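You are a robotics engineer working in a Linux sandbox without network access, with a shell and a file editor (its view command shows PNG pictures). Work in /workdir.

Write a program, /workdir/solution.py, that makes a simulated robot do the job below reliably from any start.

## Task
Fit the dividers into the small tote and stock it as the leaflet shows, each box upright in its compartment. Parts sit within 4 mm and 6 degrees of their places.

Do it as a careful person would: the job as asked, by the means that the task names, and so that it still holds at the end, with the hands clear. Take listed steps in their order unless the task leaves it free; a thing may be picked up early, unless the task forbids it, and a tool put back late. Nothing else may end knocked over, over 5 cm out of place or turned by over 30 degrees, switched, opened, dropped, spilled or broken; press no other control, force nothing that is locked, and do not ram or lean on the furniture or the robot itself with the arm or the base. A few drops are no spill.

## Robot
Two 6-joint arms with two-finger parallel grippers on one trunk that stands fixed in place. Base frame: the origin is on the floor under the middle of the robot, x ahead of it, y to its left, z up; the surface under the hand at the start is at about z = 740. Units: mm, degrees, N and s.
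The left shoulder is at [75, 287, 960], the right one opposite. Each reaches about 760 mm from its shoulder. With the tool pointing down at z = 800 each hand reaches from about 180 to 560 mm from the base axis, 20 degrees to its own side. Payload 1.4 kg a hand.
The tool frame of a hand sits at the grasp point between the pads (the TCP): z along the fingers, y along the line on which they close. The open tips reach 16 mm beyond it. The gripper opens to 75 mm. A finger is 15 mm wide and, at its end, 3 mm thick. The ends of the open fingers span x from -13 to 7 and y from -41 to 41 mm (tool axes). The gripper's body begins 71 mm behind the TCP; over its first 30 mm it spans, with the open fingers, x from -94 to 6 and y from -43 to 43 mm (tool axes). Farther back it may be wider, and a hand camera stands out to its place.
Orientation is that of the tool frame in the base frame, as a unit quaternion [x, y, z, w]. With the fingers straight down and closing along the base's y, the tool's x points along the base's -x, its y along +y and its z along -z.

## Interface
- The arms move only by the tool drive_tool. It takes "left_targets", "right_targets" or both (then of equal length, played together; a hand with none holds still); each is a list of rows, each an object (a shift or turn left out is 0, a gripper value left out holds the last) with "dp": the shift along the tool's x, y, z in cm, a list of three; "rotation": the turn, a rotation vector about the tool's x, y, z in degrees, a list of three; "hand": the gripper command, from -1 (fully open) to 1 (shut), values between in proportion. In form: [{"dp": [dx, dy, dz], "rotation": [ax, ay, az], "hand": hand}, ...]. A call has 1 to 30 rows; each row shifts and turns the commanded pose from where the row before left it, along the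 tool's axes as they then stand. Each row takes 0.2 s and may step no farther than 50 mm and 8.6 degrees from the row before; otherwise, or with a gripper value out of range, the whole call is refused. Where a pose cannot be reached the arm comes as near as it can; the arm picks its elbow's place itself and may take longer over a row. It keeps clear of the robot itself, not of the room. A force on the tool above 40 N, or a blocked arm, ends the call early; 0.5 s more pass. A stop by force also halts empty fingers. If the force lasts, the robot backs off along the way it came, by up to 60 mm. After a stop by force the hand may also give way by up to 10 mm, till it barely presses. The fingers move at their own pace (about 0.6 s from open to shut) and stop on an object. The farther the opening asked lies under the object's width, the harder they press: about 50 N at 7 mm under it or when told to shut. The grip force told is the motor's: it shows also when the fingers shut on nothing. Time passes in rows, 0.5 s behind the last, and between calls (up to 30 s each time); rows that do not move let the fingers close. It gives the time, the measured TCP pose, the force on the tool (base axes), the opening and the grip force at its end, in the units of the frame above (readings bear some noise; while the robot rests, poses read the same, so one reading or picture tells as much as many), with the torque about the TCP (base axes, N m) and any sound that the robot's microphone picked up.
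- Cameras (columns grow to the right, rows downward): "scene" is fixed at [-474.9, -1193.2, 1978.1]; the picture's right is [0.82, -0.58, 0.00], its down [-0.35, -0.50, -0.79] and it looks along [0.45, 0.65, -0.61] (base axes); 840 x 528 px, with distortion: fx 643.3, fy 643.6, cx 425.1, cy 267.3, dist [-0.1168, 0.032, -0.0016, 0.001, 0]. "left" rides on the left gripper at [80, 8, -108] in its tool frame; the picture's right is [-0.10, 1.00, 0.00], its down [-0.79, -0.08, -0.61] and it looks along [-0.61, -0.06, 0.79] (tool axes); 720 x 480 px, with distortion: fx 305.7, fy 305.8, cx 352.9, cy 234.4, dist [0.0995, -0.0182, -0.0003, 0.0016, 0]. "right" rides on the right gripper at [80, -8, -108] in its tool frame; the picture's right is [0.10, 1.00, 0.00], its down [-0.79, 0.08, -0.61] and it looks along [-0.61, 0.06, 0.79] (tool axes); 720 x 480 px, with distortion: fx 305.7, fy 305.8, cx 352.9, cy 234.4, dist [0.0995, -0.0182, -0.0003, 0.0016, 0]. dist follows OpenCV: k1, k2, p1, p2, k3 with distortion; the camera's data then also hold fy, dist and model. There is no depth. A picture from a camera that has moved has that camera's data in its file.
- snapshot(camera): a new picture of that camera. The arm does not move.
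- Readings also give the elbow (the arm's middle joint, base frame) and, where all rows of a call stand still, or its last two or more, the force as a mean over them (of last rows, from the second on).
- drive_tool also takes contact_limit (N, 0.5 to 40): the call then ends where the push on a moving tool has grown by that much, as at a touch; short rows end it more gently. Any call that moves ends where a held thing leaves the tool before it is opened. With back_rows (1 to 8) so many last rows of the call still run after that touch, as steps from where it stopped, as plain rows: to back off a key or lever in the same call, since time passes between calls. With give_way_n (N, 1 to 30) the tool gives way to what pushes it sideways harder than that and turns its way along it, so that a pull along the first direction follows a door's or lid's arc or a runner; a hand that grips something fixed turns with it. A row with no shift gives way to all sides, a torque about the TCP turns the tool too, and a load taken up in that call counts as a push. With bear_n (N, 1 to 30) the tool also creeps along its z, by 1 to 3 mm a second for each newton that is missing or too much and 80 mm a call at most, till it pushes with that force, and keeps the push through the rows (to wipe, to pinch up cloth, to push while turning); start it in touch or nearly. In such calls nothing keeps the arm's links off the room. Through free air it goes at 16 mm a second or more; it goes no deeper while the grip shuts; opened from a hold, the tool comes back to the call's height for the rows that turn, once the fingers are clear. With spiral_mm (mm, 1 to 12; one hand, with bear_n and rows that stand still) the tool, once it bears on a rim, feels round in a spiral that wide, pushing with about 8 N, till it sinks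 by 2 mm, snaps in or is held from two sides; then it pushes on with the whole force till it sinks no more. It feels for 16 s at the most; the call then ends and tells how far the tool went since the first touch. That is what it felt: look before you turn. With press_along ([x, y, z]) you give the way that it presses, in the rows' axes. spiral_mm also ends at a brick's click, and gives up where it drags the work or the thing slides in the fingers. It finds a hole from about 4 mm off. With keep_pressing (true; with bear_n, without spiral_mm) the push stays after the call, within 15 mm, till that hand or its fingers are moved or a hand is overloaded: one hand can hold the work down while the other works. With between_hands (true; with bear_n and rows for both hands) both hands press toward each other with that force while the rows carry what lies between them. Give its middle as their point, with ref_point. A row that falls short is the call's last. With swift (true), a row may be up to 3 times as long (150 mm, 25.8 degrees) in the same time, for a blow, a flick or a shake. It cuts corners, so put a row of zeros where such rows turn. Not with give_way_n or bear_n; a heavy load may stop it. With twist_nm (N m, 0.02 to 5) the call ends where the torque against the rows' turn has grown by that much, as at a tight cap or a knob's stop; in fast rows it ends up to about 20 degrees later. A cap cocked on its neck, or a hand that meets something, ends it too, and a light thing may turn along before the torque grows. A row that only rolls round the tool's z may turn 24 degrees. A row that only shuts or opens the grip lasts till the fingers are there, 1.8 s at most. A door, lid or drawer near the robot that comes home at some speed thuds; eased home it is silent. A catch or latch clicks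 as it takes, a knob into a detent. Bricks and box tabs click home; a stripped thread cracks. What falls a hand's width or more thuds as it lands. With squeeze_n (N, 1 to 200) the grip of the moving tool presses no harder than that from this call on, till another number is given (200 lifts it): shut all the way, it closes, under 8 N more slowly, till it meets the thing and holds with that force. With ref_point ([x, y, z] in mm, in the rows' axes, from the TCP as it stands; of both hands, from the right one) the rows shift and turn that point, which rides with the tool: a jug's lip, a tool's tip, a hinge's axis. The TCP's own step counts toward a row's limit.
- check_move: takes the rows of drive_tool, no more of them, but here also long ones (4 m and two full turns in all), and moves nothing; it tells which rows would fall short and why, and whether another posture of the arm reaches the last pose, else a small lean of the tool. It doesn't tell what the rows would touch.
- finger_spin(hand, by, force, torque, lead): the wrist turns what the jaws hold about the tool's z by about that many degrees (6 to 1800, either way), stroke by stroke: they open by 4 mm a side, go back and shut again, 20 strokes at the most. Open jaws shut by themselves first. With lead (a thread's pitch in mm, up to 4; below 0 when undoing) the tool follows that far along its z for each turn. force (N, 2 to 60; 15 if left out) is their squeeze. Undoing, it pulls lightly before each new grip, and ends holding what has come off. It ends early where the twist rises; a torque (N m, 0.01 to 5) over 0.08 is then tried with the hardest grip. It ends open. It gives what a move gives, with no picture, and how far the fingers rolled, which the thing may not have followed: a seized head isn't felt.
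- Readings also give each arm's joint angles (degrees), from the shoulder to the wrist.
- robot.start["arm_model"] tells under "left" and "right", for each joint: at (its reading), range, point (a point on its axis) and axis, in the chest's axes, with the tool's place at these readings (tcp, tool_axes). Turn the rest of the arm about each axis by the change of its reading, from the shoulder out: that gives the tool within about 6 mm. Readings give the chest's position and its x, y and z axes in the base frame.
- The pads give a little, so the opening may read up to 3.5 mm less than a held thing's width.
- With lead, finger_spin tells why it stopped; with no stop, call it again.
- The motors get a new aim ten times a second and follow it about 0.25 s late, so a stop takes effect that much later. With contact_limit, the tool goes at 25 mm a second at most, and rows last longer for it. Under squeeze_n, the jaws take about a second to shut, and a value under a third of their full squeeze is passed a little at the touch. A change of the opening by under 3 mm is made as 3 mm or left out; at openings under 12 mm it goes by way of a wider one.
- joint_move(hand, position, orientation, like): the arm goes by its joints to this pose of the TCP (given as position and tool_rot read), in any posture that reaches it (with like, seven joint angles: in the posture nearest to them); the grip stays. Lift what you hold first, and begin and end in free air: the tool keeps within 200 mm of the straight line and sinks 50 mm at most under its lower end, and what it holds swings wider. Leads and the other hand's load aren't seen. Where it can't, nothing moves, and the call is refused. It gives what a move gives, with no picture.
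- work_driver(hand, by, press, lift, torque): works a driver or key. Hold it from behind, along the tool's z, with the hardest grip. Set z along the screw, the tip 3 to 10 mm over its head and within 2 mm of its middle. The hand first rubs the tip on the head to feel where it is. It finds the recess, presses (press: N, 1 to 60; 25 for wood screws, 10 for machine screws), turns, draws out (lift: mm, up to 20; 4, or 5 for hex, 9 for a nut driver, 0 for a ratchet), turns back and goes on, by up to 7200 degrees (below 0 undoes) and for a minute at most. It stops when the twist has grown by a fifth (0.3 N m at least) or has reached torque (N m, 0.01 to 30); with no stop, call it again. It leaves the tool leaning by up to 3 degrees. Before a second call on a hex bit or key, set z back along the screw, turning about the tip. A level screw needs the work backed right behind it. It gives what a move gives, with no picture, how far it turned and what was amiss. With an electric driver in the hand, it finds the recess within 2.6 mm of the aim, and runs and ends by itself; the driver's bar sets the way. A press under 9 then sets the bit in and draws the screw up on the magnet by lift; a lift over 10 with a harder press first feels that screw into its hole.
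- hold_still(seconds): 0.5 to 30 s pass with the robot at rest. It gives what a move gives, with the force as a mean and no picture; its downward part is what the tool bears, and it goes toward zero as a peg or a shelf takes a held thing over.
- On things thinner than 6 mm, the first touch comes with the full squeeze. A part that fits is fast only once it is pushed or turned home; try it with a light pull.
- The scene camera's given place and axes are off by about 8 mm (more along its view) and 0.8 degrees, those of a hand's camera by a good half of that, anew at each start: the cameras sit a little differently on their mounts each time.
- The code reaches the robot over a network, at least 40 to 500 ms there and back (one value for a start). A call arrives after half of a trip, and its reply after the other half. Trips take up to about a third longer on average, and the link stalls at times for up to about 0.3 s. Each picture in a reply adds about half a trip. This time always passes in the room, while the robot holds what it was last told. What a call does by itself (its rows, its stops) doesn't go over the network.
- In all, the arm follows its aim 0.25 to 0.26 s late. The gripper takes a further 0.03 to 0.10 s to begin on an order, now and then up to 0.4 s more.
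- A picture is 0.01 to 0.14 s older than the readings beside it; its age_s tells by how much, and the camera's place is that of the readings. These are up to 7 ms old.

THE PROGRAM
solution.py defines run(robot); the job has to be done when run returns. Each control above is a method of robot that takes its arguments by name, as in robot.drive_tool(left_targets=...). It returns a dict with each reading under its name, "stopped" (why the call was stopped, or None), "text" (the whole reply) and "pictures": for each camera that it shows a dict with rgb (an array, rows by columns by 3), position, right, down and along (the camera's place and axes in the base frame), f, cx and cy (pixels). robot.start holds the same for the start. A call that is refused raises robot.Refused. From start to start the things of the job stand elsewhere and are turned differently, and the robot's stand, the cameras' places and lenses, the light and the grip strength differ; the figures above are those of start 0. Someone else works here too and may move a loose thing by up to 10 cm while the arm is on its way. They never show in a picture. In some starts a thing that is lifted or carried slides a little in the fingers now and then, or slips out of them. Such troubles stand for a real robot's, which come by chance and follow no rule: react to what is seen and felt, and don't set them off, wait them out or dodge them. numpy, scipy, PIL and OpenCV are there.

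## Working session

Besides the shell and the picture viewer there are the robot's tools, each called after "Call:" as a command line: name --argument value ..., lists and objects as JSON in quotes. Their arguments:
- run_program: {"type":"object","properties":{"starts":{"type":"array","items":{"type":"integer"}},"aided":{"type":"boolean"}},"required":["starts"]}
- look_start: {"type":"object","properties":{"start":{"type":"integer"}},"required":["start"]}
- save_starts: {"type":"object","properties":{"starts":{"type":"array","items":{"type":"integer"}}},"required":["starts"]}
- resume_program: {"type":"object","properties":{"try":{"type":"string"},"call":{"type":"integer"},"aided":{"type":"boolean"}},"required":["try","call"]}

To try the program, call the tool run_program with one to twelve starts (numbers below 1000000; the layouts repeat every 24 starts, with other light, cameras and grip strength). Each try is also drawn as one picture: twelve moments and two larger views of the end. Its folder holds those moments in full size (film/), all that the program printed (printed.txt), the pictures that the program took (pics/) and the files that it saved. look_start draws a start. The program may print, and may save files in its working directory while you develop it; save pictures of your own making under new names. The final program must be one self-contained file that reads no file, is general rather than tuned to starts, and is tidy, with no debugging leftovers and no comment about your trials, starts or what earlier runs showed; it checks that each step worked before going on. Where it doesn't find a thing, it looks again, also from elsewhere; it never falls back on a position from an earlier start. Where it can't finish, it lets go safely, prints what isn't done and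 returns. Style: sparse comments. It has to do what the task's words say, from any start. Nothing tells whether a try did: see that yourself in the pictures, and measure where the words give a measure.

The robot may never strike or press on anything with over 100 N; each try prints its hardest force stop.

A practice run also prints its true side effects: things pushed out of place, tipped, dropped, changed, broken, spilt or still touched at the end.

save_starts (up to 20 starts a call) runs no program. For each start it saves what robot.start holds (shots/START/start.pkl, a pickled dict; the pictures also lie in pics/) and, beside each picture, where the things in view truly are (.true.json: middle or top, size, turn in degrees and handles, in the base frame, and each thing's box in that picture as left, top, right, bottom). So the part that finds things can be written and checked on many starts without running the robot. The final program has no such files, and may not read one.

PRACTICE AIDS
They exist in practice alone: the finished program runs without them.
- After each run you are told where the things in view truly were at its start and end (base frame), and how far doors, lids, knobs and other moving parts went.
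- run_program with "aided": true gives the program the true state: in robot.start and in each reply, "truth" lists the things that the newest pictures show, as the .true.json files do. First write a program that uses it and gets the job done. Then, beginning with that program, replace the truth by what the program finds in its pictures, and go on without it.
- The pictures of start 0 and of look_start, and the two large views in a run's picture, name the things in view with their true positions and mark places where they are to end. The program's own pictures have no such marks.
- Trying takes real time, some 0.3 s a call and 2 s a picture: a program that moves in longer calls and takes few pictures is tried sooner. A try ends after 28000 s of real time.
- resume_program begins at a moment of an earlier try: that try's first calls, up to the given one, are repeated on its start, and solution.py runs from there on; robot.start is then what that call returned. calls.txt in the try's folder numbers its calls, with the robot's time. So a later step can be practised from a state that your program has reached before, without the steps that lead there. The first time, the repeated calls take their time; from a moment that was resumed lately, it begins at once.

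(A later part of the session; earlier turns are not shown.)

Call:
run_program --starts '[200,201,202,203,204,205,206,207]' --aided true

```text
start 200: the program ran to its end; ended at 2663 s after 895 calls; force stops 0; side effects: none; picture: runs/029_start200/film.png
truly, at the start (base frame, mm): small tote middle [575.0, 44.0, 775.0], turned -78.0 degrees; long divider middle [340.0, 16.0, 776.0], turned -96.0 degrees; long divider middle [384.0, 11.0, 776.0], turned -96.0 degrees; short divider middle [474.0, 342.0, 776.0], turned -93.0 degrees; short divider middle [518.0, 339.0, 776.0], turned -93.0 degrees; short divider middle [562.0, 337.0, 776.0], turned -93.0 degrees; candle bulb box middle [316.0, -274.0, 788.0], turned -165.0 degrees; candle bulb box middle [652.0, 376.0, 788.0], turned 176.0 degrees; gauze box middle [480.0, -266.0, 787.0], turned -157.0 degrees; loose tea box middle [339.0, -384.0, 786.0], turned -92.0 degrees; hand cream box middle [671.0, -186.0, 784.0], turned 143.0 degrees; ear plug box middle [570.0, -274.0, 783.0], turned 140.0 degrees; loose tea box middle [362.0, 255.0, 786.0], turned -74.0 degrees; hand cream box middle [686.0, -364.0, 784.0], turned -140.0 degrees; ear plug box middle [396.0, -189.0, 783.0], turned -108.0 degrees; small battery box middle [792.0, -348.0, 782.0], turned 179.0 degrees
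truly, at the end (base frame, mm): small tote middle [576.0, 44.0, 775.0], turned -78.0 degrees; long divider middle [544.0, 38.0, 774.0], turned -78.0 degrees; long divider middle [608.0, 51.0, 774.0], turned -78.0 degrees; short divider middle [561.0, 117.0, 774.0], turned -169.0 degrees; short divider middle [591.0, -29.0, 774.0], turned -168.0 degrees; short divider middle [576.0, 44.0, 774.0], turned -168.0 degrees; candle bulb box middle [631.0, 94.0, 792.0], turned -78.0 degrees; candle bulb box middle [618.0, 166.0, 792.0], turned -169.0 degrees; gauze box middle [648.0, 21.0, 791.0], turned -78.0 degrees; loose tea box middle [662.0, -51.0, 790.0], turned -78.0 degrees; hand cream box middle [489.0, 140.0, 788.0], turned 102.0 degrees; ear plug box middle [504.0, 67.0, 787.0], turned 101.0 degrees; loose tea box middle [599.0, -65.0, 790.0], turned -167.0 degrees; hand cream box middle [552.0, 153.0, 788.0], turned -168.0 degrees; ear plug box middle [569.0, 80.0, 787.0], turned -79.0 degrees; small battery box middle [517.0, -5.0, 786.0], turned -168.0 degrees
the green box does not go down to its place
The tote is divided and stocked.
pictures 344 calls 895 sim 2663.1 real 2362

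start 201: the program ran to its end; ended at 1700 s after 620 calls; force stops 0; side effects: none; picture: runs/029_start201/film.png
truly, at the start (base frame, mm): small tote middle [496.0, -121.0, 775.0], turned -89.0 degrees; long divider middle [300.0, -51.0, 776.0], turned -89.0 degrees; long divider middle [344.0, -50.0, 776.0], turned -89.0 degrees; short divider middle [527.0, 206.0, 776.0], turned -82.0 degrees; short divider middle [571.0, 212.0, 776.0], turned -82.0 degrees; short divider middle [614.0, 218.0, 776.0], turned -82.0 degrees; candle bulb box middle [473.0, -489.0, 788.0], turned -141.0 degrees; candle bulb box middle [437.0, 221.0, 788.0], turned -126.0 degrees; gauze box middle [376.0, -369.0, 787.0], turned 31.0 degrees; loose tea box middle [638.0, -601.0, 786.0], turned 95.0 degrees; hand cream box middle [510.0, -575.0, 784.0], turned -10.0 degrees; ear plug box middle [597.0, -373.0, 783.0], turned 108.0 degrees; loose tea box middle [292.0, 238.0, 786.0], turned -149.0 degrees; hand cream box middle [285.0, -347.0, 784.0], turned -55.0 degrees; ear plug box middle [683.0, -529.0, 783.0], turned -95.0 degrees; small battery box middle [496.0, -362.0, 782.0], turned -84.0 degrees
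truly, at the end (base frame, mm): small tote middle [497.0, -121.0, 775.0], turned -89.0 degrees; long divider middle [529.0, -120.0, 774.0], turned 91.0 degrees; long divider middle [464.0, -121.0, 774.0], turned -89.0 degrees; short divider middle [496.0, -120.0, 774.0], turned 1.0 degrees; short divider middle [495.0, -46.0, 774.0], turned 1.0 degrees; short divider middle [498.0, -195.0, 774.0], turned -179.0 degrees; candle bulb box middle [561.0, -82.0, 792.0], turned -89.0 degrees; candle bulb box middle [560.0, -8.0, 792.0], turned -179.0 degrees; gauze box middle [563.0, -156.0, 791.0], turned 91.0 degrees; loose tea box middle [499.0, -231.0, 790.0], turned 91.0 degrees; hand cream box middle [494.0, -9.0, 788.0], turned 1.0 degrees; ear plug box middle [496.0, -83.0, 787.0], turned 91.0 degrees; loose tea box middle [563.0, -231.0, 790.0], turned 91.0 degrees; hand cream box middle [428.0, -10.0, 788.0], turned 1.0 degrees; ear plug box middle [430.0, -84.0, 787.0], turned -89.0 degrees; small battery box middle [433.0, -232.0, 786.0], turned 1.0 degrees
The tote is divided and stocked.
pictures 249 calls 620 sim 1699.7 real 1736

start 202: the program ran to its end; ended at 1922 s after 656 calls; force stops 0; side effects: none; picture: runs/029_start202/film.png
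truly, at the start (base frame, mm): small tote middle [462.0, 46.0, 775.0], turned -95.0 degrees; long divider middle [266.0, 15.0, 776.0], turned -90.0 degrees; long divider middle [310.0, 15.0, 776.0], turned -90.0 degrees; short divider middle [442.0, 325.0, 776.0], turned -92.0 degrees; short divider middle [486.0, 323.0, 776.0], turned -92.0 degrees; short divider middle [530.0, 321.0, 776.0], turned -92.0 degrees; candle bulb box middle [361.0, -264.0, 788.0], turned 62.0 degrees; candle bulb box middle [271.0, 242.0, 788.0], turned 158.0 degrees; gauze box middle [590.0, -262.0, 787.0], turned 31.0 degrees; loose tea box middle [406.0, -501.0, 786.0], turned -153.0 degrees; hand cream box middle [530.0, -403.0, 784.0], turned 53.0 degrees; ear plug box middle [252.0, -326.0, 783.0], turned -126.0 degrees; loose tea box middle [331.0, 331.0, 786.0], turned -58.0 degrees; hand cream box middle [499.0, -178.0, 784.0], turned -26.0 degrees; ear plug box middle [272.0, -206.0, 783.0], turned 101.0 degrees; small battery box middle [342.0, -372.0, 782.0], turned -126.0 degrees
truly, at the end (base frame, mm): small tote middle [462.0, 44.0, 775.0], turned -95.0 degrees; long divider middle [430.0, 46.0, 774.0], turned -95.0 degrees; long divider middle [495.0, 40.0, 774.0], turned 85.0 degrees; short divider middle [462.0, 43.0, 774.0], turned 175.0 degrees; short divider middle [455.0, -30.0, 774.0], turned 175.0 degrees; short divider middle [469.0, 117.0, 774.0], turned 175.0 degrees; candle bulb box middle [530.0, 74.0, 792.0], turned 85.0 degrees; candle bulb box middle [537.0, 148.0, 792.0], turned 85.0 degrees; gauze box middle [523.0, 1.0, 791.0], turned -5.0 degrees; loose tea box middle [517.0, -74.0, 790.0], turned 175.0 degrees; hand cream box middle [471.0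, 156.0, 788.0], turned 174.0 degrees; ear plug box middle [400.0, 88.0, 787.0], turned 175.0 degrees; loose tea box middle [451.0, -67.0, 790.0], turned -5.0 degrees; hand cream box middle [406.0, 161.0, 788.0], turned 85.0 degrees; ear plug box middle [465.0, 81.0, 787.0], turned 175.0 degrees; small battery box middle [385.0, -62.0, 786.0], turned 175.0 degrees
The tote is divided and stocked.
pictures 271 calls 656 sim 1922.0 real 1992

start 203: the program ran to its end; ended at 2198 s after 728 calls; force stops 0; side effects: none; picture: runs/029_start203/film.png
truly, at the start (base frame, mm): small tote middle [515.0, -88.0, 775.0], turned -81.0 degrees; long divider middle [272.0, -15.0, 776.0], turned -89.0 degrees; long divider middle [316.0, -14.0, 776.0], turned -89.0 degrees; short divider middle [440.0, 244.0, 776.0], turned -98.0 degrees; short divider middle [484.0, 238.0, 776.0], turned -98.0 degrees; short divider middle [527.0, 232.0, 776.0], turned -98.0 degrees; candle bulb box middle [569.0, -582.0, 788.0], turned -27.0 degrees; candle bulb box middle [596.0, 266.0, 788.0], turned 92.0 degrees; gauze box middle [782.0, -327.0, 787.0], turned -71.0 degrees; loose tea box middle [448.0, -302.0, 786.0], turned 97.0 degrees; hand cream box middle [581.0, -311.0, 784.0], turned -40.0 degrees; ear plug box middle [362.0, -463.0, 783.0], turned 21.0 degrees; loose tea box middle [344.0, 242.0, 786.0], turned -86.0 degrees; hand cream box middle [318.0, -378.0, 784.0], turned -121.0 degrees; ear plug box middle [559.0, -413.0, 783.0], turned 16.0 degrees; small battery box middle [737.0, -438.0, 782.0], turned 16.0 degrees
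truly, at the end (base frame, mm): small tote middle [516.0, -90.0, 775.0], turned -81.0 degrees; long divider middle [549.0, -85.0, 774.0], turned -81.0 degrees; long divider middle [484.0, -95.0, 774.0], turned 99.0 degrees; short divider middle [529.0, -163.0, 774.0], turned -171.0 degrees; short divider middle [517.0, -90.0, 774.0], turned 9.0 degrees; short divider middle [506.0, -17.0, 774.0], turned -171.0 degrees; candle bulb box middle [575.0, -43.0, 792.0], turned 9.0 degrees; candle bulb box middle [563.0, 30.0, 792.0], turned 99.0 degrees; gauze box middle [586.0, -117.0, 791.0], turned -81.0 degrees; loose tea box middle [599.0, -190.0, 790.0], turned 99.0 degrees; hand cream box middle [499.0, 20.0, 788.0], turned 9.0 degrees; ear plug box middle [446.0, -64.0, 787.0], turned 9.0 degrees; loose tea box middle [532.0, -201.0, 790.0], turned -171.0 degrees; hand cream box middle [433.0, 10.0, 788.0], turned -81.0 degrees; ear plug box middle [511.0, -53.0, 787.0], turned 9.0 degrees; small battery box middle [457.0, -138.0, 786.0], turned 9.0 degrees
the blue box is not where it was
right arm: stopped in row 8 (right hand): the held thing left the tool; the commanded pose is now the measured one
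The tote is divided and stocked.
pictures 297 calls 728 sim 2197.7 real 2022

start 204: the program ran to its end; ended at 1971 s after 695 calls; force stops 0; side effects: none; picture: runs/029_start204/film.png
truly, at the start (base frame, mm): small tote middle [535.0, -99.0, 775.0], turned -82.0 degrees; long divider middle [283.0, -121.0, 776.0], turned -89.0 degrees; long divider middle [327.0, -120.0, 776.0], turned -89.0 degrees; short divider middle [552.0, 197.0, 776.0], turned -101.0 degrees; short divider middle [595.0, 188.0, 776.0], turned -101.0 degrees; short divider middle [638.0, 179.0, 776.0], turned -101.0 degrees; candle bulb box middle [391.0, -461.0, 788.0], turned 127.0 degrees; candle bulb box middle [348.0, 110.0, 788.0], turned -130.0 degrees; gauze box middle [596.0, -469.0, 787.0], turned -102.0 degrees; loose tea box middle [336.0, -563.0, 786.0], turned 27.0 degrees; hand cream box middle [575.0, -327.0, 784.0], turned 87.0 degrees; ear plug box middle [691.0, -391.0, 783.0], turned -179.0 degrees; loose tea box middle [449.0, 148.0, 786.0], turned -164.0 degrees; hand cream box middle [425.0, -323.0, 784.0], turned -102.0 degrees; ear plug box middle [299.0, -473.0, 783.0], turned -156.0 degrees; small battery box middle [553.0, -559.0, 782.0], turned 100.0 degrees
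truly, at the end (base frame, mm): small tote middle [537.0, -100.0, 775.0], turned -82.0 degrees; long divider middle [570.0, -95.0, 774.0], turned -82.0 degrees; long divider middle [505.0, -104.0, 774.0], turned 98.0 degrees; short divider middle [547.0, -174.0, 774.0], turned -172.0 degrees; short divider middle [527.0, -27.0, 774.0], turned 8.0 degrees; short divider middle [537.0, -100.0, 774.0], turned 8.0 degrees; candle bulb box middle [597.0, -53.0, 792.0], turned 98.0 degrees; candle bulb box middle [588.0, 19.0, 792.0], turned -82.0 degrees; gauze box middle [607.0, -129.0, 791.0], turned -82.0 degrees; loose tea box middle [615.0, -201.0, 790.0], turned 98.0 degrees; hand cream box middle [458.0, 1.0, 788.0], turned 97.0 degrees; ear plug box middle [466.0, -73.0, 787.0], turned -172.0 degrees; loose tea box middle [553.0, -210.0, 790.0], turned -172.0 degrees; hand cream box middle [520.0, 10.0, 788.0], turned -172.0 degrees; ear plug box middle [531.0, -64.0, 787.0], turned -172.0 degrees; small battery box middle [486.0, -220.0, 786.0], turned 98.0 degrees
the short divider is not where it was
the short divider is not where it was
The tote is divided and stocked.
pictures 278 calls 695 sim 1971.2 real 1947

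start 205: the program ran to its end; ended at 2225 s after 785 calls; force stops 0; side effects: none; picture: runs/029_start205/film.png
truly, at the start (base frame, mm): small tote middle [550.0, -47.0, 775.0], turned -90.0 degrees; long divider middle [336.0, -67.0, 776.0], turned -101.0 degrees; long divider middle [379.0, -76.0, 776.0], turned -101.0 degrees; short divider middle [566.0, 290.0, 776.0], turned -116.0 degrees; short divider middle [606.0, 270.0, 776.0], turned -116.0 degrees; short divider middle [645.0, 251.0, 776.0], turned -116.0 degrees; candle bulb box middle [650.0, -350.0, 788.0], turned 160.0 degrees; candle bulb box middle [404.0, 177.0, 788.0], turned -92.0 degrees; gauze box middle [648.0, -258.0, 787.0], turned 55.0 degrees; loose tea box middle [459.0, -258.0, 786.0], turned 98.0 degrees; hand cream box middle [520.0, -412.0, 784.0], turned -76.0 degrees; ear plug box middle [528.0, -574.0, 783.0], turned 90.0 degrees; loose tea box middle [427.0, 268.0, 786.0], turned 72.0 degrees; hand cream box middle [395.0, -354.0, 784.0], turned 49.0 degrees; ear plug box middle [360.0, -582.0, 783.0], turned 16.0 degrees; small battery box middle [361.0, -464.0, 782.0], turned 120.0 degrees
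truly, at the end (base frame, mm): small tote middle [552.0, -48.0, 775.0], turned -90.0 degrees; long divider middle [520.0, -48.0, 774.0], turned -90.0 degrees; long divider middle [585.0, -48.0, 774.0], turned -90.0 degrees; short divider middle [552.0, 26.0, 774.0], turned -179.0 degrees; short divider middle [553.0, -122.0, 774.0], turned -180.0 degrees; short divider middle [552.0, -48.0, 774.0], turned -180.0 degrees; candle bulb box middle [618.0, -9.0, 792.0], turned -180.0 degrees; candle bulb box middle [616.0, 65.0, 792.0], turned 1.0 degrees; gauze box middle [619.0, -84.0, 791.0], turned 0.0 degrees; loose tea box middle [617.0, -158.0, 790.0], turned 91.0 degrees; hand cream box middle [552.0, 63.0, 788.0], turned 1.0 degrees; ear plug box middle [486.0, -10.0, 787.0], turned 91.0 degrees; loose tea box middle [553.0, -158.0, 790.0], turned 0.0 degrees; hand cream box middle [485.0, 63.0, 788.0], turned 1.0 degrees; ear plug box middle [553.0, -10.0, 787.0], turned 91.0 degrees; small battery box middle [486.0, -159.0, 786.0], turned -180.0 degrees
The tote is divided and stocked.
pictures 317 calls 785 sim 2225.4 real 2097

start 206: the program ran to its end; ended at 2374 s after 771 calls; force stops 0; side effects: none; picture: runs/029_start206/film.png
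truly, at the start (base frame, mm): small tote middle [495.0, -90.0, 775.0], turned -85.0 degrees; long divider middle [302.0, -79.0, 776.0], turned -91.0 degrees; long divider middle [346.0, -80.0, 776.0], turned -91.0 degrees; short divider middle [467.0, 249.0, 776.0], turned -112.0 degrees; short divider middle [508.0, 233.0, 776.0], turned -112.0 degrees; short divider middle [549.0, 216.0, 776.0], turned -112.0 degrees; candle bulb box middle [523.0, -569.0, 788.0], turned 5.0 degrees; candle bulb box middle [308.0, 161.0, 788.0], turned 73.0 degrees; gauze box middle [712.0, -460.0, 787.0], turned -23.0 degrees; loose tea box middle [515.0, -358.0, 786.0], turned 89.0 degrees; hand cream box middle [674.0, -585.0, 784.0], turned -169.0 degrees; ear plug box middle [284.0, -397.0, 783.0], turned -68.0 degrees; loose tea box middle [360.0, 284.0, 786.0], turned 18.0 degrees; hand cream box middle [544.0, -452.0, 784.0], turned 94.0 degrees; ear plug box middle [354.0, -645.0, 783.0], turned -31.0 degrees; small battery box middle [500.0, -658.0, 782.0], turned 139.0 degrees
truly, at the end (base frame, mm): small tote middle [496.0, -90.0, 775.0], turned -85.0 degrees; long divider middle [529.0, -87.0, 774.0], turned 95.0 degrees; long divider middle [463.0, -92.0, 774.0], turned 95.0 degrees; short divider middle [502.0, -164.0, 774.0], turned -175.0 degrees; short divider middle [496.0, -90.0, 774.0], turned -175.0 degrees; short divider middle [490.0, -16.0, 774.0], turned -175.0 degrees; candle bulb box middle [558.0, -46.0, 792.0], turned 94.0 degrees; candle bulb box middle [554.0, 27.0, 792.0], turned -176.0 degrees; gauze box middle [565.0, -120.0, 791.0], turned 4.0 degrees; loose tea box middle [571.0, -194.0, 790.0], turned 95.0 degrees; hand cream box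 middle [421.0, 17.0, 788.0], turned -176.0 degrees; ear plug box middle [428.0, -56.0, 787.0], turned -85.0 degrees; loose tea box middle [505.0, -199.0, 790.0], turned 5.0 degrees; hand cream box middle [486.0, 22.0, 788.0], turned -175.0 degrees; ear plug box middle [493.0, -52.0, 787.0], turned 5.0 degrees; small battery box middle [439.0, -206.0, 786.0], turned 94.0 degrees
The tote is divided and stocked.
pictures 304 calls 771 sim 2374.1 real 2007

start 207: the program ran to its end; ended at 1619 s after 605 calls; force stops 0; side effects: none; picture: runs/029_start207/film.png
truly, at the start (base frame, mm): small tote middle [438.0, -13.0, 775.0], turned -90.0 degrees; long divider middle [220.0, -61.0, 776.0], turned -85.0 degrees; long divider middle [263.0, -57.0, 776.0], turned -85.0 degrees; short divider middle [386.0, 317.0, 776.0], turned -103.0 degrees; short divider middle [429.0, 308.0, 776.0], turned -103.0 degrees; short divider middle [472.0, 298.0, 776.0], turned -103.0 degrees; candle bulb box middle [669.0, -474.0, 788.0], turned -154.0 degrees; candle bulb box middle [294.0, 206.0, 788.0], turned 117.0 degrees; gauze box middle [244.0, -257.0, 787.0], turned 152.0 degrees; loose tea box middle [340.0, -348.0, 786.0], turned -90.0 degrees; hand cream box middle [533.0, -228.0, 784.0], turned -154.0 degrees; ear plug box middle [445.0, -299.0, 783.0], turned 31.0 degrees; loose tea box middle [691.0, 249.0, 786.0], turned 29.0 degrees; hand cream box middle [625.0, -368.0, 784.0], turned -89.0 degrees; ear plug box middle [369.0, -452.0, 783.0], turned 77.0 degrees; small battery box middle [293.0, -538.0, 782.0], turned -144.0 degrees
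truly, at the end (base frame, mm): small tote middle [438.0, -13.0, 775.0], turned -90.0 degrees; long divider middle [471.0, -13.0, 774.0], turned -90.0 degrees; long divider middle [406.0, -13.0, 774.0], turned -90.0 degrees; short divider middle [439.0, 61.0, 774.0], turned -180.0 degrees; short divider middle [438.0, -14.0, 774.0], turned -180.0 degrees; short divider middle [439.0, -88.0, 774.0], turned -180.0 degrees; candle bulb box middle [503.0, 24.0, 792.0], turned 180.0 degrees; candle bulb box middle [505.0, 98.0, 792.0], turned -89.0 degrees; gauze box middle [504.0, -49.0, 791.0], turned 90.0 degrees; loose tea box middle [503.0, -124.0, 790.0], turned 180.0 degrees; hand cream box middle [371.0, 98.0, 788.0], turned -180.0 degrees; ear plug box middle [438.0, 23.0, 787.0], turned 90.0 degrees; loose tea box middle [438.0, -124.0, 790.0], turned 1.0 degrees; hand cream box middle [437.0, 98.0, 788.0], turned 0.0 degrees; ear plug box middle [372.0, 23.0, 787.0], turned 90.0 degrees; small battery box middle [373.0, -124.0, 786.0], turned -89.0 degrees
The tote is divided and stocked.
pictures 259 calls 605 sim 1619.1 real 1709
```

```bash
cd /workdir; python tmp/fin2.py $(cd runs; ls -d 029*) 2>&1 | tail -30; python tmp/fin.py $(cd runs; ls -d 029*) | cut -c1-250; grep -l BUG runs/029*/log.txt; cat > tmp/ev.sh <<'E'
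#!/bin/bash
grep -v "  see\|review\| top \|locate\| new \|before\|lettering\|ends\|FINAL${4:+\|$4}" /workdir/runs/$1/log.txt | grep -B$2 -A$3 "MISHAP\|RETRY\|CHECK\|WITHDRAW\|REFUSED" | cut -c1-180
E
chmod +x tmp/ev.sh; tmp/ev.sh 029_start200 7 5
```

```text
80 true mean [-0.44  0.35] std [0.87 0.78] est [-0.17  0.13] [0.83 0.61] diff [-0.27  0.22] [0.56 0.57] slope [0.89 0.95]
true norm pct [1.17 1.79 2.36 2.69 2.69] max yaw 1.1458513037829334
-65.7 [[0.1, 0.2], [-0.2, 0.4], [-0.3, 0.1], [-0.2, 0.3]]
0 [[-0.3, 0.3], [-0.3, 0.0], [-0.6, 0.4]]
65.7 [[-0.1, -0.0], [-0.4, 0.2], [-0.3, 0.1], [-0.3, 0.2]]
[]
200 RET0 MIS1 COR5 for0 REF0 SOU0 | gr ?(-1.0,-0.2)
201 RET0 MIS0 COR1 for0 REF0 SOU0 | gr ?(-0.4,-0.8)
202 RET0 MIS0 COR0 for0 REF0 SOU0 | gr ?(-1.0,-1.0)
203 RET1 MIS2 COR2 for0 REF0 SOU0 | gr ?(0.7,0.8)
204 RET1 MIS2 COR0 for0 REF0 SOU0 | re -3,1(-1.5,0.6) gr ?(-0.9,-0.9)
205 RET3 MIS0 COR1 for0 REF0 SOU0 | bl -2,2(-0.4,0.7) gr ?(-1.5,-0.3)
206 RET0 MIS0 COR1 for0 REF0 SOU0 | pu 1,3(0.2,0.9) gr ?(0.0,-0.8)
207 RET1 MIS0 COR0 for0 REF0 SOU0 | gr ?(0.0,0.8)
[315] CORRECT green 12.83 [-3.69  1.85  0.12  0.21 -0.03  3.81]
[318] steer 0.61 [ 1.52 -0.31 -1.53 -0.14  0.13 -0.04]
[318] grip 51.8
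[319] steer 2.46 [ 3.56 -0.48  1.48 -0.03  0.41  0.05]
[320] steer 2.22 [ 3.3  -1.12  1.32  0.45  0.56 -0.  ]
[321] steer 1.62 [ 2.46 -0.01  2.32  0.12 -0.01  0.11]
[322] steer 3.54 [ 4.59 -1.41  0.66  0.25  0.45 -0.07]
[322] MISHAP the green box does not go down to its place 
[323] hold 51.8 [ -2.24  -0.03  36.76  -0.21 150.4    0.31] False
[324] hold 51.8 [ -2.24  -0.06  36.76  -0.2  150.37   0.36] False
[325] steer 1.05 [ 2.04 -1.24  0.74  0.26  0.3  -0.16]
[326] steer 1.04 [ 1.62 -1.1  -0.35  0.05  0.23 -0.17]
[327] steer 0.89 [ 1.56 -0.89 -0.3  -0.    0.08  0.02]
```

```bash
cd /workdir && ls && ls mod && cat build.sh final.sh && wc -l mod/*.py && tail -5 mod/i_plan.py | cat -A | tail -5
```

```text
build.sh
final.sh
mod
pics
runs
shots
solution.py
src
start0
tmp
a_geom.py
b_kin.py
c_shapes.py
d_view.py
e_model.py
f_world.py
g_arm.py
h_job.py
i_plan.py
j_do.py
z_debug.py
#!/bin/bash
cd /workdir; cat mod/[a-y]_*.py $1 mod/z_debug.py > solution.py; python -c "import ast;ast.parse(open('solution.py').read())"; wc -l solution.py
#!/bin/bash
# the clean build
cd /workdir; cat mod/[a-y]_*.py | grep -v '^ *note(\|^ *self\.notes' | python -c "
import sys;s=sys.stdin.read().rstrip('\n')+'\n';open('${1:-solution.py}','w').write(s)
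import ast;ast.parse(s)"; wc -l ${1:-solution.py}
    86 mod/a_geom.py
    82 mod/b_kin.py
   150 mod/c_shapes.py
   133 mod/d_view.py
   213 mod/e_model.py
   660 mod/f_world.py
   177 mod/g_arm.py
   130 mod/h_job.py
   257 mod/i_plan.py
   476 mod/j_do.py
   102 mod/z_debug.py
  2466 total
                                            other=giver.bulk(offers[k, 0], loaded=False)).min() > 8$
                        and giver.clearance(offers[k], solids, 75, other=taker.bulk(takes[k, 0])).min() > 0$
                        and giver.clearance(offers[k, 0], [*solids, slab(828)], load=giver.load())[0] > 10):$
                    return offers[k, 0], grasp$
        raise Mishap(f"no way is found to hand the {divider.name} over")$
```

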